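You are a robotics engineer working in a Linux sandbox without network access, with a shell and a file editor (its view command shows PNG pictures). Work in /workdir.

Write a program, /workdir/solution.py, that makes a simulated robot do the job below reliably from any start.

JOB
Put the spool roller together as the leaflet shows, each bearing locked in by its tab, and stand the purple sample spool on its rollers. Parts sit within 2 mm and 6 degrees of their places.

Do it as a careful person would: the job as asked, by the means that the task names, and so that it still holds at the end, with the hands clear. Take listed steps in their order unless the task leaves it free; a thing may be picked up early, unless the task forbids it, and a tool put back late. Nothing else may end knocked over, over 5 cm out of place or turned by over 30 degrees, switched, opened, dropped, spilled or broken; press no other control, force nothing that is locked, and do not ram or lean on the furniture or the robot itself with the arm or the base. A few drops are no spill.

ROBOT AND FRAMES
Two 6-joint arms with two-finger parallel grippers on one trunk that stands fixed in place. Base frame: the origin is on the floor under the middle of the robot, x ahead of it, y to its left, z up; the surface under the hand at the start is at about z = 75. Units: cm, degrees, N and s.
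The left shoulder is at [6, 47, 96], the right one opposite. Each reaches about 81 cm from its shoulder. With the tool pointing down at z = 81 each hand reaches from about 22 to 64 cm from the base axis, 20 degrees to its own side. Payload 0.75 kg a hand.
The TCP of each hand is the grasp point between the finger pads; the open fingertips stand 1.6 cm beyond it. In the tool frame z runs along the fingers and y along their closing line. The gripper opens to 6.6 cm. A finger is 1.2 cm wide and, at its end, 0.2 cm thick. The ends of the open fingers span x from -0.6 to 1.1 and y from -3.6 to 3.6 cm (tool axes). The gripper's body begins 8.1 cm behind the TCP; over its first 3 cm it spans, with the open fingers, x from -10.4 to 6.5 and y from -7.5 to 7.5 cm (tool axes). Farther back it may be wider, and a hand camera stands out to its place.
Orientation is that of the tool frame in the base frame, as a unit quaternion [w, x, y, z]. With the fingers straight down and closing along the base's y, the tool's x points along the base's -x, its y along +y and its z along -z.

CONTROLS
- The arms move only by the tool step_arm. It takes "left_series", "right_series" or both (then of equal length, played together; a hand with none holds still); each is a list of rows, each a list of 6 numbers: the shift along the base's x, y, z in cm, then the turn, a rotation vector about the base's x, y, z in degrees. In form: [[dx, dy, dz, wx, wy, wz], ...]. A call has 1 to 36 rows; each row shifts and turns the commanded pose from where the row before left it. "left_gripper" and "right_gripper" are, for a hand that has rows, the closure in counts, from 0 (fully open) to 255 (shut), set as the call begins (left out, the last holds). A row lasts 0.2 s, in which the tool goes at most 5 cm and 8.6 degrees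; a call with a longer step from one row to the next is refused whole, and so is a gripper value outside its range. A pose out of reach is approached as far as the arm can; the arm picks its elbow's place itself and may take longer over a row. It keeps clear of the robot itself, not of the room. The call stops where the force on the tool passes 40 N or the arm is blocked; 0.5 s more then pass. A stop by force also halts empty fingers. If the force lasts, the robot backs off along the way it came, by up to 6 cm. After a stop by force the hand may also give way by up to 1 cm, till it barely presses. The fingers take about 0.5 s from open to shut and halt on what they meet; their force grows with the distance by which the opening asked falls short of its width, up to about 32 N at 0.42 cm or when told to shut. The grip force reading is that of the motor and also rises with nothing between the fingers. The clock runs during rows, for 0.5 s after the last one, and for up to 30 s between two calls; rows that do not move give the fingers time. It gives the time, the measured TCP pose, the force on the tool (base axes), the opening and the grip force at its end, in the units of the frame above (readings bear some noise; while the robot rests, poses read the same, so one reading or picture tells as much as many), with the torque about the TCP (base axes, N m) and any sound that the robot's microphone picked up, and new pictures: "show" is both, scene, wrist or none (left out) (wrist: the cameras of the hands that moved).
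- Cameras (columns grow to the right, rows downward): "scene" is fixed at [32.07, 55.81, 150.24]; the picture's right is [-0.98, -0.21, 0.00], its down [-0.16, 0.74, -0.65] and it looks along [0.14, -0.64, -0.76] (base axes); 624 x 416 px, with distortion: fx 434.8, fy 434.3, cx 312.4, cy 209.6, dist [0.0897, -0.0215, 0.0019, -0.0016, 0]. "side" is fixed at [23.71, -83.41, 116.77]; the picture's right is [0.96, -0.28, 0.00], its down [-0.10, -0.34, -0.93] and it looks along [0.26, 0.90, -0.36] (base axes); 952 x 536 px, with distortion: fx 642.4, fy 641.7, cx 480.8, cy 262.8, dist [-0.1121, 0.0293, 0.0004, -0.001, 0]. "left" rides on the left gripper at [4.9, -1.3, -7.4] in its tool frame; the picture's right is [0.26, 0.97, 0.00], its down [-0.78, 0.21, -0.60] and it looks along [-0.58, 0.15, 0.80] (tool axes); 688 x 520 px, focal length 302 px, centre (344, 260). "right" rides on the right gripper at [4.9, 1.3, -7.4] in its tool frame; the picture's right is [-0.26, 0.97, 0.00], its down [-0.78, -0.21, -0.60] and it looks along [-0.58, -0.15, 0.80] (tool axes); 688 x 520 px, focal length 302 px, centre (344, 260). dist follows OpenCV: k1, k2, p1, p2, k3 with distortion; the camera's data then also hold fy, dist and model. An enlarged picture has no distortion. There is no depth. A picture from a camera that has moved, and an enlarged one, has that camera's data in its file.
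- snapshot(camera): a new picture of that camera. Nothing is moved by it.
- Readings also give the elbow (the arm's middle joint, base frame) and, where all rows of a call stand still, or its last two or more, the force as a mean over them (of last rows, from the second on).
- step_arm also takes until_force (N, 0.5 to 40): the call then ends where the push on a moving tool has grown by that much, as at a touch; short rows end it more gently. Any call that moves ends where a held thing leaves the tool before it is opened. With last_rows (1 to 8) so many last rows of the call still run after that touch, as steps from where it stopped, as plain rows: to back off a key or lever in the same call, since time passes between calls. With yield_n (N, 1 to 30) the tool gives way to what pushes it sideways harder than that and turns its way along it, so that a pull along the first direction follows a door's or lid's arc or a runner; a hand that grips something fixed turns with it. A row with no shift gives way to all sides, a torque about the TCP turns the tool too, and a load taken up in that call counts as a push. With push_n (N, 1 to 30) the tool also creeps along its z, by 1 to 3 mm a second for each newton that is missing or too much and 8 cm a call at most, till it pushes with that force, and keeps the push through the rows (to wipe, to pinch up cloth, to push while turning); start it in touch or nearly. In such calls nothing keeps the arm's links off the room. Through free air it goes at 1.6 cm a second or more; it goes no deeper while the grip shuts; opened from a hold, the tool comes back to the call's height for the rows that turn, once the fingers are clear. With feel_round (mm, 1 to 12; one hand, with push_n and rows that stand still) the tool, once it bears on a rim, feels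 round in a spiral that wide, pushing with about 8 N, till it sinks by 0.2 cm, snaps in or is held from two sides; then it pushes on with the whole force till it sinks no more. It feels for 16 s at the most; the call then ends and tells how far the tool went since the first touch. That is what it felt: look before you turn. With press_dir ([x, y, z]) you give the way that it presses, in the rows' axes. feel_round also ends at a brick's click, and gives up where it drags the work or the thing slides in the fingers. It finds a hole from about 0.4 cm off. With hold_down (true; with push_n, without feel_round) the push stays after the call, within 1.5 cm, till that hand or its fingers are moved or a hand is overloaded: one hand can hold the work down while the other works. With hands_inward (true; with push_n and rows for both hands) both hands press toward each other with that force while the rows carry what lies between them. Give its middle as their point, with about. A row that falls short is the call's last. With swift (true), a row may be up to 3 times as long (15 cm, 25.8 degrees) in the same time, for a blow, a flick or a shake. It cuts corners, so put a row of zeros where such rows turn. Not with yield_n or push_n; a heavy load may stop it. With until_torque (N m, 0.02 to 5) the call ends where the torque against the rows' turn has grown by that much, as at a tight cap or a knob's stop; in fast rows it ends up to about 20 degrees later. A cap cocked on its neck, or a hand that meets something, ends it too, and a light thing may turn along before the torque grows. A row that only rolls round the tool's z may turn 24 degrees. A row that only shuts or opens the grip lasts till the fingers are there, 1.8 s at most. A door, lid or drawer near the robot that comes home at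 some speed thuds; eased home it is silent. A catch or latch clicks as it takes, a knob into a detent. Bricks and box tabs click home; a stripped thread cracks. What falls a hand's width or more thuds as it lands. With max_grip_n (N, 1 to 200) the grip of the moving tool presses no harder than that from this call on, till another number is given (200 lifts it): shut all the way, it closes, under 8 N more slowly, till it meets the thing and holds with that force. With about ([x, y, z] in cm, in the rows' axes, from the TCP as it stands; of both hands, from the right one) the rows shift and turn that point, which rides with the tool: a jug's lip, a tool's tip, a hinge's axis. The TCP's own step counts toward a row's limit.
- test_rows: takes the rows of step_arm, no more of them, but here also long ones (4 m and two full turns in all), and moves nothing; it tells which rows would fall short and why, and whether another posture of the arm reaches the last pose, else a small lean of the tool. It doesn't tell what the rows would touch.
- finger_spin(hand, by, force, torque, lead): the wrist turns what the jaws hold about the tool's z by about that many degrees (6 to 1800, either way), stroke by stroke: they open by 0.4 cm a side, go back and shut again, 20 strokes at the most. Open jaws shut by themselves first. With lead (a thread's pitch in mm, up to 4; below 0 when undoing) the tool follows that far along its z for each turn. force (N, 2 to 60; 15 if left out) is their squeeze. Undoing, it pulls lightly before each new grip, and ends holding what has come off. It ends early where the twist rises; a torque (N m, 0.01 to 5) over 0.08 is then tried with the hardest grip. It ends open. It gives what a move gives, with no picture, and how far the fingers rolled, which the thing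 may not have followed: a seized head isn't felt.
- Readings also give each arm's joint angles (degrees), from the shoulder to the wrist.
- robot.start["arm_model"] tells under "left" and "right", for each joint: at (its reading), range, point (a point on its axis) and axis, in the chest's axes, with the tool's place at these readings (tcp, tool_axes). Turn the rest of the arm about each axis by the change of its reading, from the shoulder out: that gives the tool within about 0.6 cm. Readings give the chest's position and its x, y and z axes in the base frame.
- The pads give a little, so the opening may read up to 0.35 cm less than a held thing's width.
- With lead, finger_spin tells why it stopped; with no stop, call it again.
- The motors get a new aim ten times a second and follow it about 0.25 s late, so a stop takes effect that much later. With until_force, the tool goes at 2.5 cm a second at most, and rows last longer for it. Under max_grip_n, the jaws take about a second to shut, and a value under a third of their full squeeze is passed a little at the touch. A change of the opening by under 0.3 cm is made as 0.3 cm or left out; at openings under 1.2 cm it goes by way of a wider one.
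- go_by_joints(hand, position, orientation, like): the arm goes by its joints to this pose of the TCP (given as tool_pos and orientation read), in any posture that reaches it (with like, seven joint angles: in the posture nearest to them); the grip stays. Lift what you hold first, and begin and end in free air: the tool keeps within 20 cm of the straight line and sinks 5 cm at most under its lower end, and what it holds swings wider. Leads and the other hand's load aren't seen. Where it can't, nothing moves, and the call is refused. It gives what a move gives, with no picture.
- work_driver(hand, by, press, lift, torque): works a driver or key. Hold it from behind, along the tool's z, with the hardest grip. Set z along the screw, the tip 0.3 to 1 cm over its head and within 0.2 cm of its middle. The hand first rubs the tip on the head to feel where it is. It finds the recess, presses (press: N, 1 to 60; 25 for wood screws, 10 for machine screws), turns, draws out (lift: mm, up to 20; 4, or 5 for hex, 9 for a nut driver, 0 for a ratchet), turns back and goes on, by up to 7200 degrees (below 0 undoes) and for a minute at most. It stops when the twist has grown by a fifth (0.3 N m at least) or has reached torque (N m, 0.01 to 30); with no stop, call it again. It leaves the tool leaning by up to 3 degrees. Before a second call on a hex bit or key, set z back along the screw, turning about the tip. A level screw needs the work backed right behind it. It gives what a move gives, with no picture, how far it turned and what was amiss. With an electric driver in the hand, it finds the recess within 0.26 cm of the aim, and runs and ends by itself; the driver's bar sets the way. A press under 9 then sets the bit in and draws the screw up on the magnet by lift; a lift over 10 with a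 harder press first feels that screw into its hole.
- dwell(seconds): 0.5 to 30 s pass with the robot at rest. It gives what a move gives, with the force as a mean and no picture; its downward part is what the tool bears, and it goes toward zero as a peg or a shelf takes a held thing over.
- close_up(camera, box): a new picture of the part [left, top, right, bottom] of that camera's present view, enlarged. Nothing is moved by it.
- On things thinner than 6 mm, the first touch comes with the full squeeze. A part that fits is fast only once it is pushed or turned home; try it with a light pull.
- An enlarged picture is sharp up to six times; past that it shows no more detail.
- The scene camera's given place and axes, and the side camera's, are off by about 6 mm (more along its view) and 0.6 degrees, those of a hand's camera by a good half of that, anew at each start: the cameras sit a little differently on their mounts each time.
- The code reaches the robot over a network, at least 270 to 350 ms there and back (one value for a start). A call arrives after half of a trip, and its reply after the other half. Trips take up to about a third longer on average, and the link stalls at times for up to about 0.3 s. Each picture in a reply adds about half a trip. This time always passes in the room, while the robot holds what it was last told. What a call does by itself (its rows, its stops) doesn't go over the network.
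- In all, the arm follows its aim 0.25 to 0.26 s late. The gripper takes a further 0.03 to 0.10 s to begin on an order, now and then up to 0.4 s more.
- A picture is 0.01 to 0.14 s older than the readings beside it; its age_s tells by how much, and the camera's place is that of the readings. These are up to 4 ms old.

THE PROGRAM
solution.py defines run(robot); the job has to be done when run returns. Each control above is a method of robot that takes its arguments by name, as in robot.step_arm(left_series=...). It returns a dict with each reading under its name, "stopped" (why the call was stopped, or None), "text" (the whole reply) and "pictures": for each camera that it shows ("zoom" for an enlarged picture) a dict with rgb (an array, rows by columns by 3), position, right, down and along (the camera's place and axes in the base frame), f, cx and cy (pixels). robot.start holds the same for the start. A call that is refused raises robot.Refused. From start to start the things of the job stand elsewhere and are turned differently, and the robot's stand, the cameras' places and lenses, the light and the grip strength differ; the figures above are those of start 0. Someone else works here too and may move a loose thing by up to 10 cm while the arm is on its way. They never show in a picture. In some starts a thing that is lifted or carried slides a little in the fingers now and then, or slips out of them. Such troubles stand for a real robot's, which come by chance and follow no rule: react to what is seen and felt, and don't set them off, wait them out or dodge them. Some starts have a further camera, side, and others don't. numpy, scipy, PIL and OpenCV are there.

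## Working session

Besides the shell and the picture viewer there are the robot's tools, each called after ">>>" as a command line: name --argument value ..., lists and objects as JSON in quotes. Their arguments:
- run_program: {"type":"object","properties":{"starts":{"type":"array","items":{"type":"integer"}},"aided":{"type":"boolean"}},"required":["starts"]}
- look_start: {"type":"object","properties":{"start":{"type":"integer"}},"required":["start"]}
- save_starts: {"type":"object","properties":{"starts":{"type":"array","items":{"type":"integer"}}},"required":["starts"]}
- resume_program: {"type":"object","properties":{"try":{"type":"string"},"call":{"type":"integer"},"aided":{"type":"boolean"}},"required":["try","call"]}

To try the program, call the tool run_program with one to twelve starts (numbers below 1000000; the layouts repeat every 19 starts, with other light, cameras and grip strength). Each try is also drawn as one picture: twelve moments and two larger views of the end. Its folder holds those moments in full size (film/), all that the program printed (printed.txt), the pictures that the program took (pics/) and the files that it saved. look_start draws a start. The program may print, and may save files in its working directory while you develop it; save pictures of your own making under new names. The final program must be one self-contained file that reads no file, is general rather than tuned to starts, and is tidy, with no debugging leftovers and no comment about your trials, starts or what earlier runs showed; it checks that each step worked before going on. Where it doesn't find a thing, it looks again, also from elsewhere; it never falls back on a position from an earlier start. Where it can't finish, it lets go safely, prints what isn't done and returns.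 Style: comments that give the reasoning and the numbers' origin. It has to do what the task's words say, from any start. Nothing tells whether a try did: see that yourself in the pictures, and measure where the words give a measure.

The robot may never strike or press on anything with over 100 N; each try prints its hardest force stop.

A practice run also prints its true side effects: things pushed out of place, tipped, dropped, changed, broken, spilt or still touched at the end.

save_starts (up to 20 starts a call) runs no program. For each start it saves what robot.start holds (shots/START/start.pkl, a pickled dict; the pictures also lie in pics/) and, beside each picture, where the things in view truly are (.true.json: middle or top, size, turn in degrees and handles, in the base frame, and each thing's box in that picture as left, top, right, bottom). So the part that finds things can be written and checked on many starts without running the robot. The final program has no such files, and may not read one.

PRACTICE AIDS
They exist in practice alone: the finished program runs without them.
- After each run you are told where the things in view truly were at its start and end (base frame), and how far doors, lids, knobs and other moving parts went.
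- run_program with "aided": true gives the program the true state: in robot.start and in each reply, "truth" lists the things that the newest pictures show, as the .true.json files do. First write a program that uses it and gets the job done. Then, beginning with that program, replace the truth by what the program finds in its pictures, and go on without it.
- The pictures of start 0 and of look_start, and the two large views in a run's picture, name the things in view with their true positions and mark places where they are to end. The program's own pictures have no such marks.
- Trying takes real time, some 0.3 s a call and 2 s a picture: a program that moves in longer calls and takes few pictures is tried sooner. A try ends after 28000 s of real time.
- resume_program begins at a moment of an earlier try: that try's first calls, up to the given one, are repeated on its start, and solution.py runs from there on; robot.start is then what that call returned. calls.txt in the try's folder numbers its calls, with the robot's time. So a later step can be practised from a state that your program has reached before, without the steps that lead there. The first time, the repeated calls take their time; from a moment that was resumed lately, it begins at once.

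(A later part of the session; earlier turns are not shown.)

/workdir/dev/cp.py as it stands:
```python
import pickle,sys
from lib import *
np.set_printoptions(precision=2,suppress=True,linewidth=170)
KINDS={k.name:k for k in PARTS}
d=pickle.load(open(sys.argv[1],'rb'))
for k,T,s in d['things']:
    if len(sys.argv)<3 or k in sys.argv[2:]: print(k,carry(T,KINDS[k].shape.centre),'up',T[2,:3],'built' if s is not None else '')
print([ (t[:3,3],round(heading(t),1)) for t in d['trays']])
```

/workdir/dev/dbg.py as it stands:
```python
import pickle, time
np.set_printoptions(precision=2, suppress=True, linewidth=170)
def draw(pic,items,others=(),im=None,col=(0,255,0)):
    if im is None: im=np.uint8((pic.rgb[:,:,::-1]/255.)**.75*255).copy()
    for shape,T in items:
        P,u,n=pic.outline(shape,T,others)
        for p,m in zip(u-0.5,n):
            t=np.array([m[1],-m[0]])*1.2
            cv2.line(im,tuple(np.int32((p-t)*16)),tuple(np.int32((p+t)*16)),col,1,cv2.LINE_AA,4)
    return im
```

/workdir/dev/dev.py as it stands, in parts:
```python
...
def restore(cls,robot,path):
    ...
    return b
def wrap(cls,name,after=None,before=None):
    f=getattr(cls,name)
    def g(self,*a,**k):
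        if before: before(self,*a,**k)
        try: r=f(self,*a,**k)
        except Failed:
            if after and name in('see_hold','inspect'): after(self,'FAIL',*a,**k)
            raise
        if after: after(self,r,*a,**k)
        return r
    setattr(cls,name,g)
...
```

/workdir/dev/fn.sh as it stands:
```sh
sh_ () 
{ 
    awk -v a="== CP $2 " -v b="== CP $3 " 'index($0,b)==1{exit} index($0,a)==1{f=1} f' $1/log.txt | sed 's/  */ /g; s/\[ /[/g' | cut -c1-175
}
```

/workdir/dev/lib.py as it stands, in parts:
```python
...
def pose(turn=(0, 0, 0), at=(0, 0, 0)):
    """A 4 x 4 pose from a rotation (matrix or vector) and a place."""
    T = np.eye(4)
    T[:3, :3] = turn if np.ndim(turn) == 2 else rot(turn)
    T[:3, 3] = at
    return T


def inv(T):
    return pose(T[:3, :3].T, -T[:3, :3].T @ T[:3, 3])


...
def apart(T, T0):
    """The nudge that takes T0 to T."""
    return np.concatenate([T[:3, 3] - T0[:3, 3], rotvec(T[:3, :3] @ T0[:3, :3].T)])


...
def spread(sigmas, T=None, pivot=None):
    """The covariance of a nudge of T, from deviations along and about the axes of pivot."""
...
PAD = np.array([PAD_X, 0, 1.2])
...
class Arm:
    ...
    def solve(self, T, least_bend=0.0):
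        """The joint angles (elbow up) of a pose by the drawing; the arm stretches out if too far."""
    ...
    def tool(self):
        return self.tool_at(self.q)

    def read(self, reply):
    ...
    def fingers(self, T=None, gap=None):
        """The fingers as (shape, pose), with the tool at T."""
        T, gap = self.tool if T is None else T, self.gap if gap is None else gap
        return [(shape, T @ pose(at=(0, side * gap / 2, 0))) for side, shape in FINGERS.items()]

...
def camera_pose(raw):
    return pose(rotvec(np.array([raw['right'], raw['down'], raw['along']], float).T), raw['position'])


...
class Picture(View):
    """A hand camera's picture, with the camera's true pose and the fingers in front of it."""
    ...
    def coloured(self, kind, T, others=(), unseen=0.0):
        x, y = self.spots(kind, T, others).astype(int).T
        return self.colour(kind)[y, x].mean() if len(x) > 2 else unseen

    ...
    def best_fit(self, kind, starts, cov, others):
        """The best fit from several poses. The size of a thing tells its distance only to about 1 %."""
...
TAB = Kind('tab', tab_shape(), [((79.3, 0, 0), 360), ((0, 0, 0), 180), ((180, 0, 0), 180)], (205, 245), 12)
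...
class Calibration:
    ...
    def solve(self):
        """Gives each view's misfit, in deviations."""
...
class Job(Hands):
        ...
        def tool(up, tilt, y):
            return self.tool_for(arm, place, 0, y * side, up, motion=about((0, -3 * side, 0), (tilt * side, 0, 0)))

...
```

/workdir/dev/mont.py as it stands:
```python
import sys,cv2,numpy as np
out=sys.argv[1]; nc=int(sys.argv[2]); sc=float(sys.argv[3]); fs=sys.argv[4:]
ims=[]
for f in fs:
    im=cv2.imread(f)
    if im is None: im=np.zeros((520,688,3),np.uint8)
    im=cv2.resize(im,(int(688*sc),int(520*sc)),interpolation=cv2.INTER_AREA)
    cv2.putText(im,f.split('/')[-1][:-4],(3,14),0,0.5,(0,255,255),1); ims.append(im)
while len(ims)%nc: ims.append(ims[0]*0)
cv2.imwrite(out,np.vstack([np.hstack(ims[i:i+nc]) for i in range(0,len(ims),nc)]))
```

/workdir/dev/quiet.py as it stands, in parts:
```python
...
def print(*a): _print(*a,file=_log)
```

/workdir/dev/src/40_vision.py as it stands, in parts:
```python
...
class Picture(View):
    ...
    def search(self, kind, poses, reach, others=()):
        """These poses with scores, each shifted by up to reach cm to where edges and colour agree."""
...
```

View /tmp/m.png

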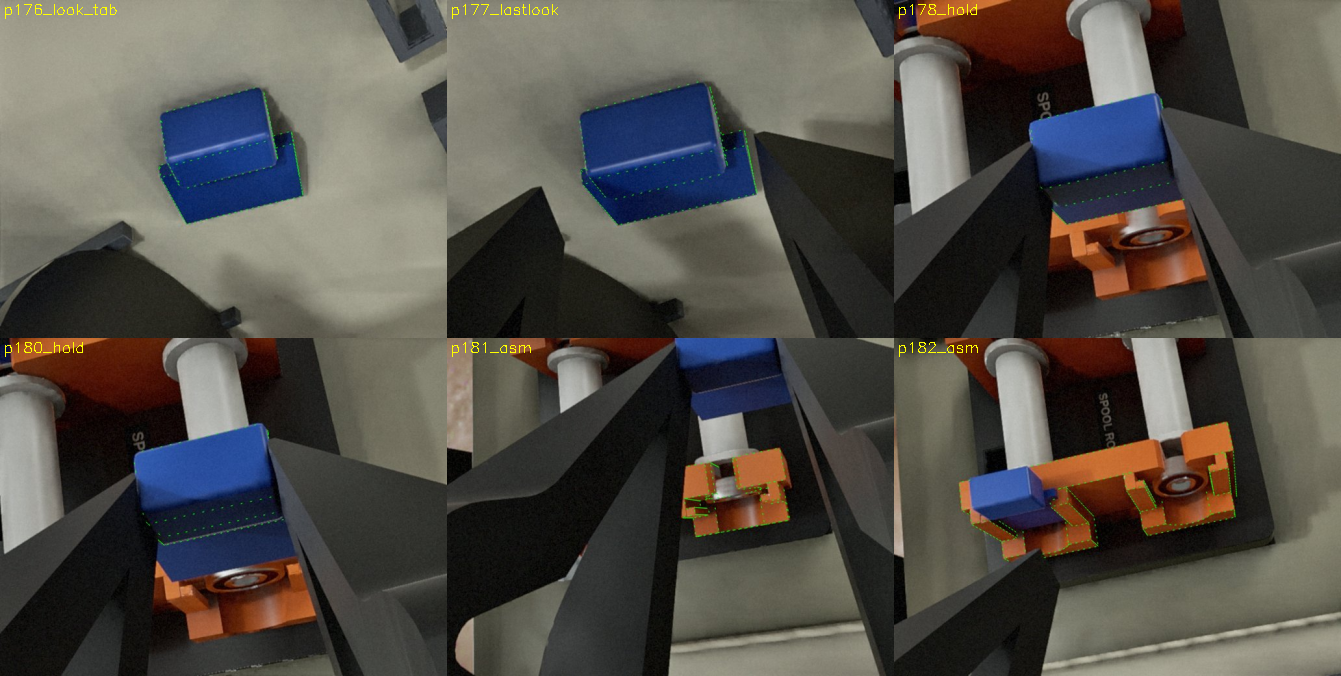

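```bash
cd /workdir/runs; grep -h SOUND 020*/log.txt | cut -c1-150 | sort | uniq -c | head; . ../dev/fn.sh; sh_ 020_start10 330 450 | head -90
```

```text
== CP 330 build_in bearing t 670 cpu 55 pics 135
 look bearing True [46.35 -30.08 76.49] [-0.22 -0.08 0.01 -1.63 0.02 1.07] sh 0.84 vw 0.87 col 0.97 p087_look_bearing
 take 334 right bearing cost 4.4 w 2.20 gap 3.10 lean 25 [46.35 -30.08 76.49]
 last look 0.89 p088_lastlook
 took gap 2.06 miss [0. 0.02 0.1 0.01 0. 0. ]
 hold 348 True [0.03 0.01 0.03 -0.01 0.47 0.08] raw [0.02 0. 0.05 0. 0.48 0.08] lean 25 sh 0.85 vw 0.88 col 1.00 p089_hold
 assembly 349 right True [0.02 0.07 0.03 -0.02 0.41 0.35] z 75.01 whole 0.90 sh 0.93 vw 0.69 col 0.94 p090_asm
 cradle 349
 glide 351 [0.09 0.01 0.19 0.17 -0.1 0.47] F [-3.9 -2.8 1.5]
 seat 351
 glide 352 [-0.01 -0.02 -0.09 -0.32 0.2 0.33] F [0.6 0.4 4.6]
 assembly 357 right True [0.3 0.1 0.01 0.19 0.11 0.4 ] z 75.02 whole 0.83 sh 0.95 vw 0.83 col 0.96 p091_asm
 FIND AGAIN bearing [40.65 -12.56 78.83]
 recognise right bearing YES [40.22 -18.56 75.13] sh 0.92 vw 1.00 col 1.00 p092_rec_bearing_y
 scan right [40.65 -12.56 76. ] t 738 cpu 59 []
 inspect FAIL [0.46 6. -3.7 -2.35 -126.63 -126.81] sh 0.92 vw 1.00 col 1.00 p093_insp
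Trying again: the bearing does not sit right
 recover 361 [(6.55, array([3.73, -13.15, -21.7 , -38.41, 8.22, -124.44]))]
== CP 361 build_in bearing t 738 cpu 59 pics 144
 look bearing True [41.12 -30.06 76.49] [-0.41 -0.07 0.01 0.05 -0. 1.44] sh 0.83 vw 0.87 col 1.00 p094_look_bearing
 take 365 right bearing cost 4.4 w 2.20 gap 3.10 lean 24 [41.12 -30.06 76.49]
 last look 1.00 p095_lastlook
 took gap 2.06 miss [0. 0.17 -0.1 0.39 -0. -0. ]
 hold 378 True [0. 0.01 0.05 -0.02 0.02 -0.08] raw [-0.03 0. 0.11 -0.03 0.03 -0.07] lean 25 sh 0.85 vw 0.88 col 1.00 p096_hold
 assembly 379 right True [0.05 0.02 0.01 -0.22 -0.13 -0.15] z 75.03 whole 0.86 sh 0.93 vw 0.65 col 0.93 p097_asm
 cradle 379
 glide 384 [-0.12 -0.12 1.55 -0.71 0.44 0.24] F [-14.6 -14.5 29.9]
 seat 384
 STOPPED 385 stopped in row 4 (right hand): the force on the tool passed its limit at 40 N (the readings are from after the stop); the commanded pose is now the measured one
Trying again: stopped in row 4 (right hand): the force on the tool passed its limit at 40 N (the readings are from after the stop); the commanded pose is now the measured one
 recover 386 [(2.06, array([13.49, -0.2 , -10.47, 76.79, 0.02, 162.4 ]))]
 put_down 387 bearing [46.1 -27.1 76.5]
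 hold 390 True [-0.02 -0. 0.03 -0.12 0.33 -0.25] raw [-0.04 -0.01 0.09 -0.12 0.34 -0.25] lean 25 sh 0.84 vw 0.89 col 1.00 p098_hold
 look bearing True [43.07 -39.07 76.48] [-0.17 -0.03 0.1 0.59 0.5 -0.1 ] sh 0.86 vw 0.96 col 1.00 p099_look_bearing
== CP 399 build_in bearing t 824 cpu 63 pics 151
 look bearing True [43.07 -39.09 76.49] [0. -0.02 0. -0. -0. 0. ] sh 0.88 vw 0.96 col 1.00 p100_look_bearing
 take 402 right bearing cost 4.8 w 2.20 gap 3.10 lean 27 [43.07 -39.09 76.49]
 last look 1.00 p101_lastlook
 took gap 2.08 miss [0.02 -0.06 -0.07 -0.1 0. -0.02]
 hold 413 True [0.01 0.02 0.07 0.13 0.21 0.2 ] raw [-0.03 0.01 0.14 0.12 0.23 0.22] lean 25 sh 0.84 vw 0.88 col 1.00 p102_hold
 assembly 414 right True [0.09 0.01 -0.01 -0.06 0.04 -0.13] z 75.02 whole 0.89 sh 0.93 vw 0.68 col 0.96 p103_asm
 cradle 414
 glide 417 [-0.08 0.11 0.19 0.01 -0.21 -0.27] F [-4.9 -2.6 0.7]
 seat 417
 glide 418 [-0.11 0.06 -0.07 -0.06 -0.01 -0.48] F [-1.2 -1.7 8.4]
 assembly 423 right True [-0.02 0.05 -0.01 0.24 0.05 0.22] z 75.02 whole 0.88 sh 0.93 vw 0.82 col 0.98 p104_asm
 inspect ok [0.02 -0.02 -0. -0.22 0. -0.4 ] sh 0.84 vw 0.91 col 1.00 p105_insp
== CP 424 build_in bearing t 873 cpu 67 pics 158
 look bearing True [48.57 12.28 76.48] [-0.16 0.15 0. -0.12 0. -1.02] sh 0.82 vw 0.85 col 1.00 p106_look_bearing
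 take 428 left bearing cost 4.9 w 2.20 gap 3.10 lean 25 [48.57 12.28 76.48]
 last look 1.00 p107_lastlook
 took gap 2.06 miss [0. -0.07 -0.07 0.02 0. 0. ]
 hold 438 True [-0.02 0.01 0.02 -0.25 0.59 -0.53] raw [-0.05 0.01 0.07 -0.25 0.6 -0.55] lean 25 sh 0.80 vw 0.89 col 1.00 p108_hold
 assembly 439 left True [-0.04 -0.16 -0.01 0.08 0.04 -0.66] z 75.01 whole 0.86 sh 0.90 vw 0.55 col 0.98 p109_asm
 cradle 439
 glide 443 [0.23 -0.04 0.38 -0.24 0.14 0.47] F [-3.8 5.2 0.9]
 seat 443
 glide 444 [0.06 0.04 0.04 -0.05 -0.12 0.14] F [1.1 -0.4 1.5]
 assembly 449 left True [-0.01 0.04 0. -0.04 0.01 0.08] z 75.01 whole 0.81 sh 0.92 vw 0.79 col 1.00 p110_asm
 inspect ok [-0.02 0.08 -0.02 -0.57 0. -0.5 ] sh 0.83 vw 0.96 col 1.00 p111_insp
```

```bash
cd /workdir/runs/020_start10; python3 ../../dev/mont.py /tmp/m.png 3 0.65 p089* p090* p091* p092* p096* p097* p103* p104* p105*; ls pics | head -3; ls pics | wc -l
```

```text
000_left.json
000_left.png
000_right.json
702
```

View /tmp/m.png

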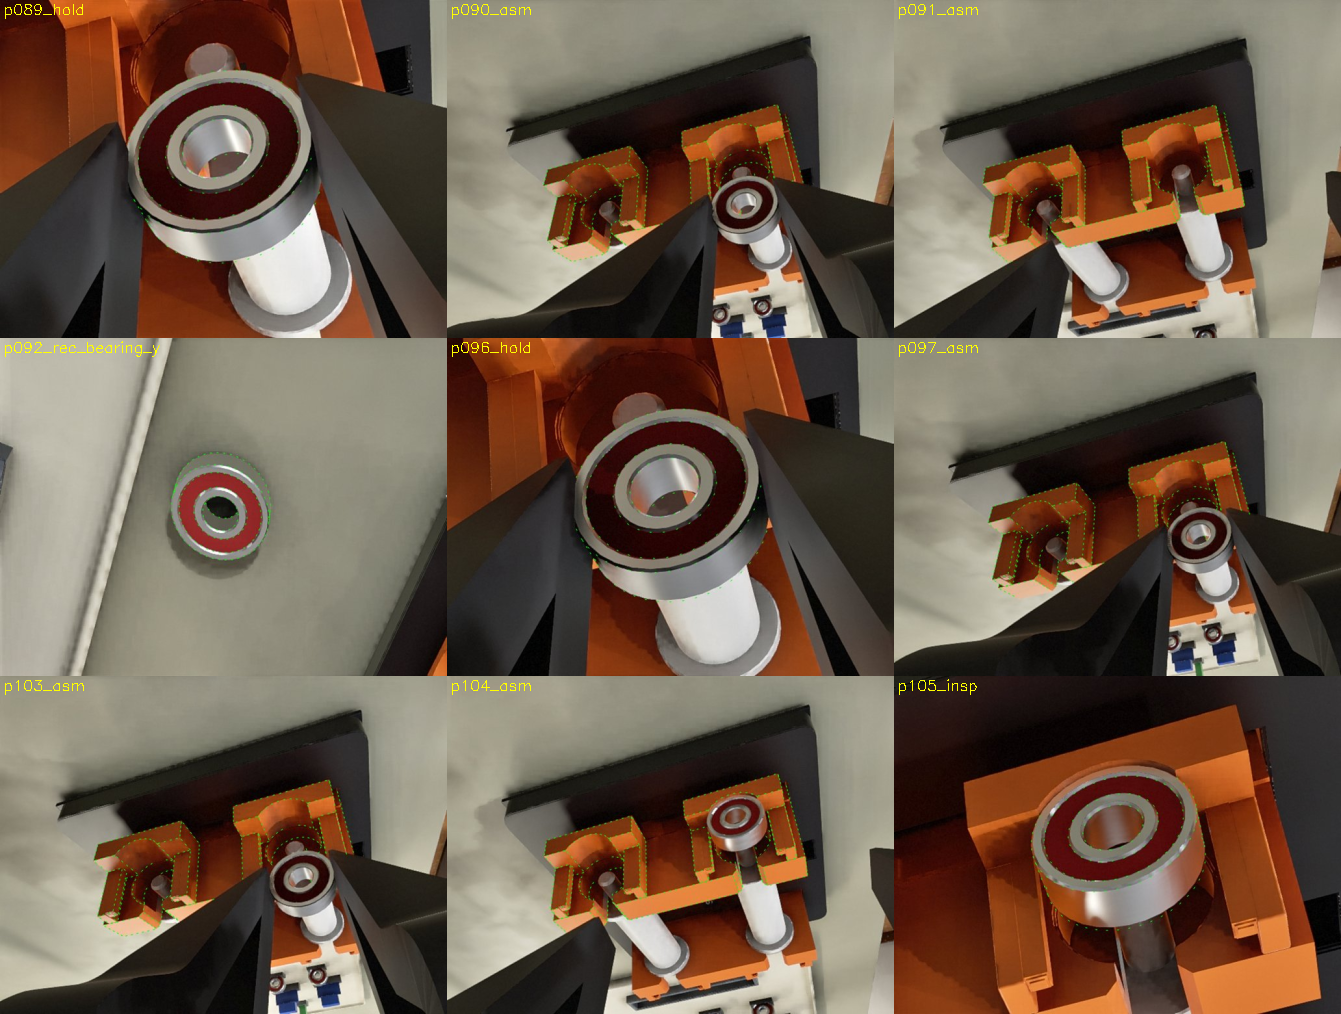

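```bash
cd /workdir/runs; . ../dev/fn.sh; sh_ 020_start9 260 337 | sed 's/array//g' | grep -v assembly | head -60;  sh_ 020_start8 370 425 | sed 's/array//g' | grep -v assembly | head -60
```

```text
== CP 260 push_home bearing t 537 cpu 49 pics 99
 bearing left 1.54 sh 0.81 vw 0.89 col 1.00 p063_bear
 bearing right 1.42 sh 0.86 vw 0.91 col 1.00 p065_bear
 push 1.74 0.3 [([-0.08, 1.54, 0.22]), ([-0.02, 1.72, -0.02])] [([-1.8, 3.1, 0.8]), ([-1.9, -2.9, 0.7])]
 push 1.44 0.3 [([-0.13, 1.43, -0.11]), ([-0.01, 1.42, 0.04])] [([-3.2, 2. , 1.1]), ([-1.8, -3.6, 2.7])]
 push 1.14 0.3 [([0.06, 1.06, -0.03]), ([-0.02, 1.19, 0.05])] [([-2.6, 3.1, 1.9]), ([-1.7, -2.2, 2. ])]
 push 0.84 0.3 [([-0.02, 0.75, -0.01]), ([0.03, 0.84, 0.05])] [([-1. , 2.3, -0.6]), ([-1.4, -2. , 1.7])]
 push 0.54 0.3 [([-0.09, 0.46, -0.03]), ([-0.01, 0.59, -0.06])] [([-3.3, 3.5, 1.6]), ([-2.8, -3.2, 1.5])]
 push 0.24 0.3 [([0.27, 0.45, -0.11]), ([-0.15, 0.55, -0.11])] [([-2.1, 6.1, 2. ]), ([-1.9, -5.7, 0.8])]
 push -0.10 1 [([0.34, 0.26, -0.05]), ([-0.3 , 0.46, -0.09])] [([-3.5, 7.8, 1.9]), ([-0.2, -6.7, 1.5])]
 push -0.10 2.5 [([0.33, 0.19, 0.01]), ([-0.2 , 0.48, 0.15])] [([2.4, 6.6, -2.8]), ([4. , -3. , -2.1])]
 push -0.10 4 [([-0.06, 0.25, 0.09]), ([-0.08, 0.38, 0.19])] [([4.2, 5.6, -3.8]), ([4.3, -6.9, 3.3])]
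 push -0.10 5 [([-0.1, 0.2, 0.1]), ([-0.07, 0.37, 0.17])] [([-1.5, 15.2, 4. ]), ([0.9, -12.2, 3.9])]
 bearing left 0.42 sh 0.94 vw 0.70 col 1.00 p067_bear
 bearing right 0.66 sh 0.92 vw 0.74 col 1.00 p069_bear
 push 0.86 0.3 [([0. , 0.78, 0.08]), ([0.05, 0.86, 0.07])] [([-3.2, 1.9, 1.4]), ([-1.9, -2.2, 1. ])]
 push 0.56 0.3 [([-0.12, 0.42, -0.11]), ([-0.07, 0.6 , -0.06])] [([-2.9, 2.7, 1.9]), ([-1.6, -1.1, 2. ])]
 push 0.26 0.3 [([0.02, 0.24, 0.04]), ([-0.05, 0.41, 0.01])] [([-1.9, 3.1, 0.7]), ([-1.1, -3.2, 0.3])]
 push -0.10 1 [([0.07, 0.14, -0.16]), ([-0.3 , 0.32, 0.03])] [([-2.5, 5.9, 1.5]), ([-0.8, -7.5, 1.9])]
 push -0.10 2.5 [([0. , 0.11, -0.13]), ([-0.3 , 0.33, 0.01])] [([-0.1, 7. , -3.5]), ([5.7, -2.6, 0. ])]
 push -0.10 4 [([0.05, -0.01, -0. ]), ([-0.06, 0.4 , 0.03])] [([0. , 8.1, -2.5]), ([6.2, -5. , -3.1])]
 push -0.10 8 [([0.04, -0.09, 0.06]), ([0.04, 0.45, 0.03])] [([0.4, 14.6, -2.7]), ([6.4, -13.8, 1. ])]
 bearing left 0.13 sh 0.92 vw 0.58 col 1.00 p071_bear
 bearing right 0.38 sh 0.93 vw 0.72 col 1.00 p073_bear
 push 0.58 0.3 [([0. , 0.65, 0.02]), ([0.05, 0.52, 0.03])] [([-1.8, 1.7, 0.3]), ([-1.5, -2.1, 2.2])]
 push 0.28 0.3 [([0.1 , 0.28, 0.04]), ([0.02, 0.23, -0.04])] [([-2.9, 3.1, 1.1]), ([-1.4, -1.9, 1.8])]
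 push -0.10 1 [([0.01, 0.16, -0.18]), ([-0.09, 0.15, -0.06])] [([-3.4, 5.9, 2.4]), ([-1.7, -6. , 1.5])]
 push -0.10 2.5 [([0.05, 0.12, -0.16]), ([0.02, 0.14, -0.11])] [([0.4, 7.6, -2.8]), ([-0.5, -8.5, -0.3])]
 push -0.10 4 [([0.02, 0.14, -0.13]), ([-0.04, 0.12, 0. ])] [([0.9, 8.4, -4.2]), ([1.5, -8.4, -2.7])]
 push -0.10 11 [([-0.04, 0.11, -0.09]), ([0.08, 0.14, 0.03])] [([0.4, 18.7, -4.2]), ([3.9, -20.8, -1.1])]
 bearing left 0.13 sh 0.89 vw 0.58 col 1.00 p075_bear
 bearing right 0.16 sh 0.93 vw 0.58 col 1.00 p077_bear
== CP 370 push_home bearing t 737 cpu 65 pics 158
 bearing left 1.45 sh 0.89 vw 0.89 col 1.00 p104_bear
 bearing right 1.58 sh 0.87 vw 1.00 col 1.00 p106_bear
 push 1.78 0.3 [([-0. , 1.73, 0.02]), ([0.06, 1.81, -0.04])] [([-1.9, 1.8, 1.2]), ([-1.6, -2. , 1.5])]
 push 1.48 0.3 [([-0.03, 1.34, 0.04]), ([-0.07, 1.54, -0.04])] [([-1.3, 2.6, 1.6]), ([-2.8, -3.3, 1.8])]
 push 1.18 0.3 [([-0.07, 1.15, 0.03]), ([0.03, 1.35, -0.01])] [([-2.2, 2.1, 0.8]), ([-1.9, -2.3, 0.6])]
 push 0.88 0.3 [([0.02, 0.82, 0.01]), ([0.09, 0.98, 0.09])] [([-1.8, 3.5, 1.2]), ([-1.7, -2.7, 1.4])]
 push 0.58 0.3 [([-0. , 0.5 , 0.03]), ([-0.09, 0.67, 0.06])] [([-2.1, 2.4, 0.8]), ([-2.8, -2.6, 2.2])]
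 push 0.28 0.3 [([0.18, 0.42, -0.06]), ([-0.16, 0.63, -0.11])] [([-1.5, 6.5, 2.4]), ([-1.4, -6.4, 3.5])]
 push -0.10 1 [([0.42, 0.37, -0.17]), ([-0.28, 0.48, -0.24])] [([-1.5, 8.6, 2.7]), ([-2.2, -6.7, 3.1])]
 push -0.10 2.5 [([0.25, 0.29, 0.14]), ([-0.07, 0.37, 0.03])] [([5.4, 3.9, -2.4]), ([1.2, -6.2, -0.8])]
 push -0.10 4 [([0.2 , 0.31, 0.12]), ([-0.13, 0.27, 0.07])] [([3.5, 7.6, 3.3]), ([1.9, -8.6, 1.1])]
 push -0.10 5 [([0.14, 0.29, 0.13]), ([-0. , 0.25, 0.05])] [([4.4, 8.2, 4.3]), ([4.6, -6.3, -1.8])]
 bearing left 0.38 sh 0.90 vw 0.70 col 1.00 p108_bear
 bearing right 0.4 sh 0.91 vw 0.78 col 1.00 p110_bear
 push 0.60 0.3 [([-0.06, 0.64, -0.04]), ([0.03, 0.65, -0.02])] [([-1.7, 2.2, 1.8]), ([-1.7, -3.5, 1.2])]
 push 0.30 0.3 [([0.05, 0.21, -0.03]), ([0.04, 0.39, -0.05])] [([-2.2, 3.7, 1.5]), ([-0.8, -3. , 1.7])]
 push -0.10 1 [([0.02, 0.13, -0.08]), ([-0.13, 0.15, -0.17])] [([0.1, 5.1, -0.6]), ([-2.2, -7.8, 2.2])]
 push -0.10 2.5 [([0.03, 0.12, -0.05]), ([-0.05, 0.17, 0.02])] [([-1.3, 6.3, -1. ]), ([0.5, -5.7, -2.2])]
 push -0.10 4 [([0.18, 0.12, -0.01]), ([-0.16, 0.1 , 0.06])] [([-0.3, 10.3, -0.8]), ([-1.3, -11.3, 1.1])]
 push -0.10 8 [([-0.33, 0.1 , -0.08]), ([0.02, 0.09, 0.04])] [([3.6, 10.3, -3.8]), ([5.1, -10.1, -2.4])]
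 bearing left 0.15 sh 0.91 vw 0.56 col 1.00 p112_bear
 bearing right 0.17 sh 0.93 vw 0.65 col 0.95 p114_bear
```

```bash
cd /workdir/runs; grep -H '  hold ' 01[89]*/log.txt 020*/log.txt | sed 's/  */ /g; s/\[ /[/g' | python3 -c "
import sys,re
n=0
for l in sys.stdin:
    n+=1
    m=re.search(r'raw \[(.*?)\]',l); v=[float(x) for x in m.group(1).split()]
    sh=float(re.search(r'sh (\S+)',l).group(1))
    if max(map(abs,v[:3]))>.25 or max(map(abs,v[3:]))>3 or sh<.78: print(l.strip()[:170])
print(n)"; . ../dev/fn.sh; sh_ 020_start8 451 509 | head -30; sh_ 020_start0 496 542 | head -40
```

```text
== CP 451 build_in bearing t 887 cpu 73 pics 177
 look bearing False [38.61 -21.1 76.49] [0. 0. 0. 0. 0. 0.] sh 0.30 vw 0.96 col 0.00 p121_look_bearing
 FIND AGAIN bearing [38.61 -21.1 76.49]
 recognise right bearing no [31.34 -19.61 76.27] sh 0.75 vw 0.54 col 0.65 p122_rec_bearing_n
 recognise right bearing no [31.31 -19.62 76.42] sh 0.78 vw 0.43 col 0.53 p123_rec_bearing_n
 scan right [38.61 -21.1 76. ] t 910 cpu 75 ['bearing']
 scan right [38.61 -21.1 76. ] t 918 cpu 75 ['bearing']
 scan right [44.97 -14.74 76. ] t 925 cpu 75 ['bearing']
 recognise right bearing no [33.68 -4.23 76.1 ] sh 0.77 vw 0.01 col 0.74 p124_rec_bearing_n
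 recognise right bearing no [29.05 -3.54 75.88] sh 0.88 vw 0.00 col 0.75 p125_rec_bearing_n
 recognise right bearing no [32.75 -4.92 75.9 ] sh 0.86 vw 0.00 col 0.63 p126_rec_bearing_n
 recognise right bearing no [36.58 -5.12 76.55] sh 0.54 vw 0.43 col 0.32 p127_rec_bearing_n
 recognise right bearing no [29.02 -3.49 76.16] sh 0.89 vw 0.00 col 0.46 p128_rec_bearing_n
 recognise right bearing no [29.28 -2.03 76.09] sh 1.00 vw 0.01 col 0.66 p129_rec_bearing_n
 recognise right bearing no [35.68 -5.24 75.99] sh 0.74 vw 0.02 col 0.34 p130_rec_bearing_n
 recognise right bearing no [28.98 -4.41 76.07] sh 0.85 vw 0.01 col 0.84 p131_rec_bearing_n
 recognise right bearing no [32.63 -5.05 76.1 ] sh 0.76 vw 0.01 col 0.65 p132_rec_bearing_n
 recognise right bearing no [29.01 -3.88 76. ] sh 0.91 vw 0.00 col 0.78 p133_rec_bearing_n
 recognise right bearing no [30.71 -5.2 76.36] sh 0.71 vw 0.27 col 0.32 p134_rec_bearing_n
 recognise right bearing no [35.76 -4.39 76.08] sh 0.79 vw 0.00 col 0.58 p135_rec_bearing_n
 scan right [32.24 -14.74 76. ] t 928 cpu 79 ['bearing']
 recognise right bearing YES [31.4 -19.51 76.13] sh 0.80 vw 0.72 col 1.00 p136_rec_bearing_y
 scan right [32.24 -27.46 76. ] t 941 cpu 80 []
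 look bearing True [31.25 -19.51 76.48] [-0.01 0.17 0.01 0.34 -0.01 -0.62] sh 0.86 vw 0.89 col 0.97 p137_look_bearing
 take 483 right bearing cost 4.9 w 2.20 gap 3.10 lean 25 [31.25 -19.51 76.48]
 last look 1.00 p138_lastlook
 took gap 2.08 miss [0. 0.04 0.14 0.29 0. 0. ]
 hold 497 True [0.01 -0.02 0.02 0.43 1.07 0.68] raw [-0.01 -0.02 0.04 0.47 1.08 0.67] lean 25 sh 0.82 vw 0.91 col 0.76 p139_hold
 assembly 498 right True [-0.07 0.02 -0.04 0.06 -0.08 -0.1 ] z 74.95 whole 0.87 sh 0.93 vw 0.63 col 0.87 p140_asm
 cradle 498
== CP 496 build_in bearing t 979 cpu 97 pics 206
 look bearing True [46.58 -24.35 76.49] [0.01 0.02 0.03 0.09 -0.01 -0.01] sh 0.81 vw 0.91 col 1.00 p147_look_bearing
 take 500 right bearing cost 4.7 w 2.20 gap 3.10 lean 25 [46.58 -24.35 76.49]
 last look 1.00 p148_lastlook
 took gap 2.06 miss [0. 0.03 -0.01 -0.32 0. -0. ]
 hold 512 True [0.04 -0.05 0.05 0.25 1.05 0.41] raw [0. -0.07 0.12 0.26 1.07 0.41] lean 24 sh 0.80 vw 0.86 col 1.00 p149_hold
 assembly 513 right True [-0.06 -0.05 -0.02 0.43 -0.15 -0.14] z 75.00 whole 0.93 sh 0.95 vw 0.70 col 0.83 p150_asm
 cradle 513
 glide 516 [-0.05 0.22 0.23 0.07 -0.09 -0.02] F [-3.4 -4.3 0.7]
 seat 516
 glide 517 [-0.07 0.14 -0.09 -0.01 -0.01 -0.03] F [-4.2 -2.6 3. ]
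 assembly 522 right True [0.05 -0. -0. -0.1 0.01 0.06] z 74.99 whole 0.87 sh 0.96 vw 0.77 col 0.88 p151_asm
 FIND AGAIN bearing [46.57 -8.14 78.79]
 scan right [46.57 -8.14 76. ] t 1046 cpu 100 ['bearing']
 scan right [46.57 -8.14 76. ] t 1057 cpu 100 ['bearing']
 scan right [52.93 -1.78 76. ] t 1061 cpu 101 ['bearing']
 scan right [40.2 -1.78 76. ] t 1068 cpu 101 ['bearing']
 recognise right bearing no [44.67 -6.95 76.26] sh 0.82 vw 0.01 col 0.94 p152_rec_bearing_n
 recognise right bearing no [38.97 -5.91 76.45] sh 0.76 vw 0.00 col 0.64 p153_rec_bearing_n
 recognise right bearing no [38.53 -6.51 76.25] sh 0.76 vw 0.01 col 0.62 p154_rec_bearing_n
 recognise right bearing no [44.49 -7.08 76.31] sh 0.78 vw 0.03 col 0.00 p155_rec_bearing_n
 recognise right bearing no [43.57 -7.24 76.1 ] sh 0.76 vw 0.01 col 0.98 p156_rec_bearing_n
 recognise right bearing no [38.44 -6.62 76.22] sh 0.78 vw 0.01 col 0.49 p157_rec_bearing_n
 recognise right bearing no [38.74 -7.41 76.1 ] sh 0.76 vw 0.02 col 0.75 p158_rec_bearing_n
 recognise right bearing YES [47.32 -10.82 75.83] sh 0.83 vw 0.68 col 0.98 p159_rec_bearing_y
 scan right [40.2 -14.51 76. ] t 1072 cpu 104 []
 inspect FAIL [-0.76 2.68 -2.96 0.59 0.39 -177.45] sh 0.83 vw 0.68 col 0.98 p160_insp
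Trying again: the bearing does not sit right
 recover 542 [(6.55, array([-3.64, -14.04, -17.91, -39.86, 7. , -127.31]))]Traceback (most recent call last):
  File "<string>", line 7, in <module>
    sh=float(re.search(r'sh (\S+)',l).group(1))
             ^^^^^^^^^^^^^^^^^^^^^^^^^^^^^^
AttributeError: 'NoneType' object has no attribute 'group'
```

```bash
cd /workdir/runs; grep -H '  hold ' 019*/log.txt 020*/log.txt | sed 's/  */ /g; s/\[ /[/g' | python3 -c "
import sys,re
n=0
for l in sys.stdin:
    n+=1
    m=re.search(r'raw \[(.*?)\]',l); s=re.search(r'sh (\S+)',l)
    if not(m and s): continue
    v=[float(x) for x in m.group(1).split()]
    sh=float(s.group(1))
    if max(map(abs,v[:3]))>.25 or max(map(abs,v[3:]))>3 or sh<.78: print(l.strip()[:170])
print(n)"; . ../dev/fn.sh; sh_ 020_start11 264 371 | head -24; cd 020_start8;  python3 ../../dev/mont.py /tmp/m.png 3 0.65 p121* p122* p124* p127* p136* ../020_start0/p159*
```

```text
020_start10/log.txt: hold 316 True [0.03 -0.03 0.2 -0.03 -0.54 0.12] raw [-0.08 0. 0.43 0. -0.59 0.13] lean 26 sh 0.85 vw 0.84 col 0.55 p083_hold
020_start10/log.txt: hold 603 True [-0.13 0.02 0.1 -0.8 1.23 0.75] raw [-0.23 -0.02 0.26 -0.2 0.26 0.32] lean 45 sh 0.67 vw 0.66 col 0.91 p167_hold
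020_start11/log.txt: hold 752 True [-0.25 -0. -0.07 1.49 -3.26 -0.18] raw [-0.3 -0.01 0. 1.49 -2.65 -0.17] lean 0 sh 0.79 vw 0.10 col 0.46 p256_hold
020_start8/log.txt: hold 650 True [0.01 0.04 -0.02 -0.67 0.03 0.27] raw [0.02 0.05 -0.05 -0.7 0.06 0.3 ] lean 2 sh 0.76 vw 0.72 col 0.95 p171_hold
020_start8/log.txt: hold 718 True [0.19 -0.12 0.21 1.56 5.41 1.13] raw [0.18 -0.12 0.23 1.59 5.43 1.14] lean 50 sh 0.84 vw 0.49 col 0.93 p180_hold
020_start9/log.txt: hold 461 True [0.06 -0.13 0.02 2.44 -0.73 0.01] raw [-2.02 -0.04 0.35 0.6 -29.78 -1.06] lean 1 sh 0.83 vw 0.42 col 0.98 p104_hold
102
== CP 264 build_in bearing t 525 cpu 43 pics 98
 look bearing False [42.17 -13.9 76.5 ] [0. 0. 0. 0. 0. 0.] sh 0.94 vw 0.31 col 0.00 p062_look_bearing
 FIND AGAIN bearing [42.17 -13.9 76.5 ]
 recognise right bearing no [44.3 0.13 76.1 ] sh 0.00 vw 0.00 col 0.00 p063_rec_bearing_n
 recognise right bearing no [44.85 -1.06 76.64] sh 0.56 vw 0.37 col 0.04 p064_rec_bearing_n
 recognise right bearing no [37.68 -0.96 76.06] sh 0.35 vw 0.10 col 0.00 p065_rec_bearing_n
 recognise right bearing no [42.98 -0.54 76.28] sh 1.00 vw 0.00 col 0.04 p066_rec_bearing_n
 recognise right bearing no [43.34 -2.39 75.69] sh 0.99 vw 0.01 col 0.04 p067_rec_bearing_n
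 scan right [42.17 -13.9 76. ] t 538 cpu 47 ['bearing']
 recognise right bearing no [47.19 -14.07 76.64] sh 0.85 vw 0.29 col 0.50 p068_rec_bearing_n
 recognise right bearing no [47.22 -14.16 76.26] sh 0.94 vw 0.09 col 0.00 p069_rec_bearing_n
 scan right [42.17 -13.9 76. ] t 551 cpu 48 ['bearing']
 recognise right bearing no [41.42 -0.25 76.04] sh 0.63 vw 0.00 col 0.83 p070_rec_bearing_n
 recognise right bearing no [42.92 0.08 76.2 ] sh 0.52 vw 0.10 col 1.00 p071_rec_bearing_n
 recognise right bearing no [41.43 0.01 76.08] sh 0.67 vw 0.00 col 0.81 p072_rec_bearing_n
 recognise right bearing no [41.56 0.04 76.36] sh 0.46 vw 0.13 col 0.86 p073_rec_bearing_n
 recognise right bearing no [47.33 0.48 76.1 ] sh 0.92 vw 0.01 col 0.54 p074_rec_bearing_n
 recognise right bearing no [42.63 3.98 75.96] sh 0.66 vw 0.01 col 0.23 p075_rec_bearing_n
 recognise right bearing no [43.97 3.82 76.21] sh 0.57 vw 0.02 col 0.41 p076_rec_bearing_n
 recognise right bearing no [42.21 0.13 76.31] sh 0.68 vw 0.07 col 0.97 p077_rec_bearing_n
 recognise right bearing no [45.85 -0.97 76.12] sh 0.69 vw 0.01 col 0.00 p078_rec_bearing_n
 scan right [48.53 -7.54 76. ] t 563 cpu 52 ['bearing']
 scan right [35.81 -7.54 76. ] t 574 cpu 52 ['bearing']
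 scan right [35.81 -20.27 76. ] t 577 cpu 53 ['bearing']
```

View /tmp/m.png

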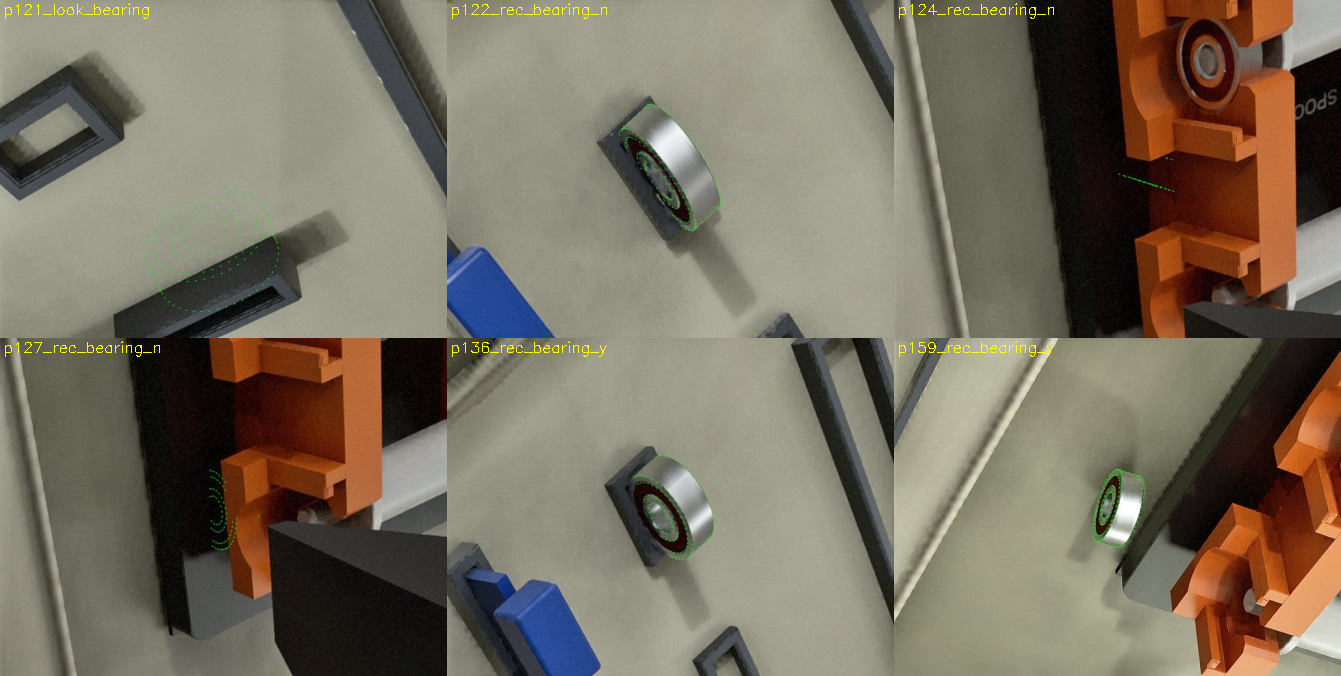

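```bash
cd /workdir/runs/020_start8; ls pics | sed -n '480,500p'; cat pics/$(ls pics | grep json | sed -n '245p'); echo; cat ../../dev/off.py
```

```text
693_zoom.png
694_zoom.json
694_zoom.png
706_zoom.json
706_zoom.png
707_zoom.json
707_zoom.png
731_zoom.json
731_zoom.png
732_zoom.json
732_zoom.png
735_zoom.json
735_zoom.png
736_zoom.json
736_zoom.png
739_zoom.json
739_zoom.png
740_zoom.json
740_zoom.png
743_zoom.json
743_zoom.png
{"position": [31.15, 0.9, 97.38], "right": [0.9816, -0.1722, 0.0822], "down": [-0.1894, -0.8264, 0.5302], "along": [-0.0234, -0.5361, -0.8439], "f": 1354.9, "cx": 382.1, "cy": 766.6, "age_s": 0.04}
# offline planner check on the survey checkpoints
import sys,pickle,glob,time; sys.path.insert(0,'/workdir/dev')
from lib import *
np.set_printoptions(precision=1,suppress=True,linewidth=170)
KINDS={k.name:k for k in PARTS}
START=pickle.load(open('/workdir/shots/0/start.pkl','rb'))
class R: start=START
def load(path,cls=Bench):
    d=pickle.load(open(path,'rb')); b=cls(R())
    b.things=[Thing(KINDS[k],T) for k,T,c in d['things']]; b.trays=d['trays']
    b.walls.append((CLUTTER, pose(at=(max(tray[0, 3] for tray in b.trays), 0, 0))))
    for a,s in zip(b.arms,d['arms']): a.drawn_mount=s['drawn']; a.set_errors(s['errors']); a.q=s['q']
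    return b
CPS={int(p.split('start')[1].split('/')[0])%19:p for p in sorted(glob.glob('/workdir/runs/01[67]*/cp_survey.pkl'))}
def rehearse(b,T):
    base=b.all(BASE)[0]; base.T=T; out=[]
    for st in leaflet(Place(BASE,np.eye(4),[])):
        for _ in st:
            free=[p for p in st if not p.thing]; kind=st[0].kind; loose=[t for t in b.all(kind) if t.seat is None]
            goals=[T@p.T for p in free]; pl=best_plan(b,takes(b,loose),goals)
            if pl is None:
                t0=time.time(); pl,spot=relay_plan(b,loose,goals)
                if pl:
                    out.append('[relay %s %.1f w%.1f lean %d to %s %ds]'%(pl.arm.name[0],pl.cost,pl.grasp.width,angle((pl.thing.T@pl.grasp.pose)[:3,2],-UP),spot[:2,3],time.time()-t0)); pl.thing.T=spot; pl=best_plan(b,takes(b,[pl.thing]),goals)
            if pl is None:
                th,p=loose[0],free[0]; out.append(kind.name[:2]+':NONE')
            else:
                th=pl.thing; c,i,turn=best_stance(pl.arm,kind,goals,pl.grasp,b.bodies(th)); p=free[i]
                out.append('%s%s%.0f(%d/%d)'%(kind.name[:2],pl.arm.name[0].upper(),pl.cost,angle((th.T@pl.grasp.pose)[:3,2],-UP),angle((goals[i]@turn@pl.grasp.pose)[:3,2],-UP)))
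            p.thing=th; th.seat=p.T; th.T=T@p.T
    return ' '.join(out)
if __name__=='__main__':
  for l in map(int,sys.argv[1:]) if sys.argv[1:] else sorted(CPS):
    b=load(CPS[l]); t=time.time(); base=b.all(BASE)[0]
    mid=(b.trays[0][:3,3]+b.trays[1][:3,3])/2; x=min(t[0,3] for t in b.trays)-3.4
    goals=[pose((0,0,h),(max(x,34),mid[1]-np.clip(mid[1],-1.5,1.5),TABLE)) for h in (0,)]
    pl=best_plan(b,takes(b,[base]),goals) or relay_plan(b,[base],goals); print(l,'base',base.T[:2,3],round(heading(base.T)),'->',goals[0][:2,3],(pl.arm.name,round(pl.cost,1),round(angle(pl.grasp.pose[:3,2],-UP))) if isinstance(pl,Plan) else ('relay',pl[0] and (pl[0].cost,pl[1][:2,3],heading(pl[1]))))
    print('   ',rehearse(b,goals[0]),'%.0fs'%(time.time()-t),flush=True)
```

```bash
cd /workdir/dev
cat > ld.py <<'E'
import sys,json,glob; sys.path.insert(0,'/workdir/dev')
exec(open('/workdir/dev/lib.py').read()); exec(open('/workdir/dev/dbg.py').read())
_src=open('/workdir/dev/dev.py').read(); exec(_src[:_src.index('def wrap')])
START=pickle.load(open('/workdir/shots/0/start.pkl','rb'))
class R: start=START; n=0; Refused=KeyError
def load(run,cp): return restore(Job,R(),f'/workdir/runs/{run}/cp_{cp}.pkl')
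def pic(arm,run,n,gap=None):
    p,=glob.glob(f'/workdir/runs/{run}/pics/{n}_*.json'); raw=json.load(open(p)); raw['rgb']=cv2.imread(p[:-4]+'png')[:,:,::-1].copy()
    arm.q=arm.solve(camera_pose(raw)@inv(arm.drawn_mount))
    if gap: arm.gap=gap
    return Picture(raw,arm.tool@arm.mount,arm.fingers()+arm.load(arm.tool))
E
cat > x.py <<'E'
from ld import *
b=load('020_start8',716); a=b.right; ims=[]
for n in ('735','739'):
    p=pic(a,'020_start8',n,2.12)
    T0,pads=a.tool@a.hold,a.tool@pose(at=PAD); cov=spread([0.2,0.04,0.2,2,6,2],T0,pads)
    for turn in (0,-10,10,-20,20,-30,30):
        T,info,sh=p.best_fit(TAB,[pads@pose((0,turn,0))@inv(pads)@T0],cov,a.fingers())
        print(n,turn,round(sh,2),apart(inv(a.tool)@T,a.hold),round(p.coloured(TAB,T,a.fingers()),2))
        if n=='735' and turn in(0,-20,20): ims.append(draw(p,[(TAB.shape,T)],a.fingers()))
cv2.imwrite('/tmp/m.png',cv2.resize(np.hstack(ims),None,fx=.7,fy=.7))
E
python3 x.py; ls ../runs/020_start8/pics | tail -22 | grep png | tr '\n' ' '
```

```text
735 0 0.5 [ 0.1  -0.    0.13 -0.25  0.62  0.54] 0.0
735 -10 0.52 [-0.34 -0.01 -0.36 -0.48 -9.72  1.  ] 0.0
735 10 0.33 [ 0.48 -0.01  0.43 -0.22  9.65  0.48] 0.0
735 -20 0.93 [ -0.78   0.01  -1.06   0.02 -21.47  -0.3 ] 0.0
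735 20 0.43 [ 1.02  0.03  0.67  0.51 20.69 -0.81] 0.0
735 -30 0.54 [ -0.93   0.03  -1.55  -0.38 -30.55  -0.3 ] 0.0
735 30 0.53 [ 1.58  0.    0.93  0.11 30.89 -0.01] 0.0
739 0 0.57 [-0.14  0.   -0.27  0.27 -8.96 -0.51] 0.0
739 -10 0.61 [-0.15  0.03 -0.33  0.   -9.76 -0.78] 0.0
739 10 0.68 [ 0.65  0.01  0.23 -0.46  9.77  0.07] 0.0
739 -20 0.62 [ -0.35   0.05  -1.13  -0.43 -22.88  -1.07] 0.0
739 20 0.6 [ 1.09 -0.01  0.95 -0.08 21.57  0.53] 0.0
739 -30 0.55 [ -1.08  -0.03  -1.76   0.55 -32.84   0.24] 0.0
739 30 0.58 [ 1.96 -0.    1.27 -0.29 36.79  0.43] 0.0
735_zoom.png 736_zoom.png 739_zoom.png 740_zoom.png 743_zoom.png 757_zoom.png 759_zoom.png 776_zoom.png 778_zoom.png 787_zoom.png 788_zoom.png 
```

```bash
cd /workdir/dev; sed -i "s/('735','739')/('757','776')/; s/n=='735'/n=='776'/" x.py; python3 x.py
```

```text
757 0 0.95 [-0.06 -0.02  0.1   0.03  0.    0.02] 0.71
757 -10 0.7 [ -0.41   0.04  -0.36  -0.98 -10.75  -0.5 ] 0.65
757 10 0.81 [ 0.05 -0.16  0.71  1.95  6.52  1.51] 0.73
757 -20 0.77 [ -0.67   0.01  -1.    -0.38 -24.41  -0.35] 0.56
757 20 0.75 [ 0.92  0.01  0.83 -0.8  21.46  0.6 ] 0.98
757 -30 0.63 [ -0.98   0.    -1.62   0.44 -34.43  -0.75] 0.51
757 30 0.84 [ 1.27 -0.02  1.05 -0.55 28.18  1.04] 0.98
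776 0 0.84 [ 0.19 -0.11  0.22  1.69  5.46  0.98] 0.91
776 -10 0.89 [ -0.36  -0.06  -0.45   1.02 -10.71  -0.31] 0.96
776 10 0.83 [ 0.19 -0.12  0.21  1.73  5.48  1.01] 0.91
776 -20 0.76 [ -0.5   -0.14  -0.88   2.71 -18.16   0.57] 0.91
776 20 0.86 [ 1.24 -0.03  1.1  -0.68 28.19  1.15] 0.98
776 -30 0.67 [ -0.52   0.02  -2.27   0.3  -39.41  -0.7 ] 0.7
776 30 0.84 [ 1.27 -0.03  1.04 -0.67 28.21  1.17] 0.98
```

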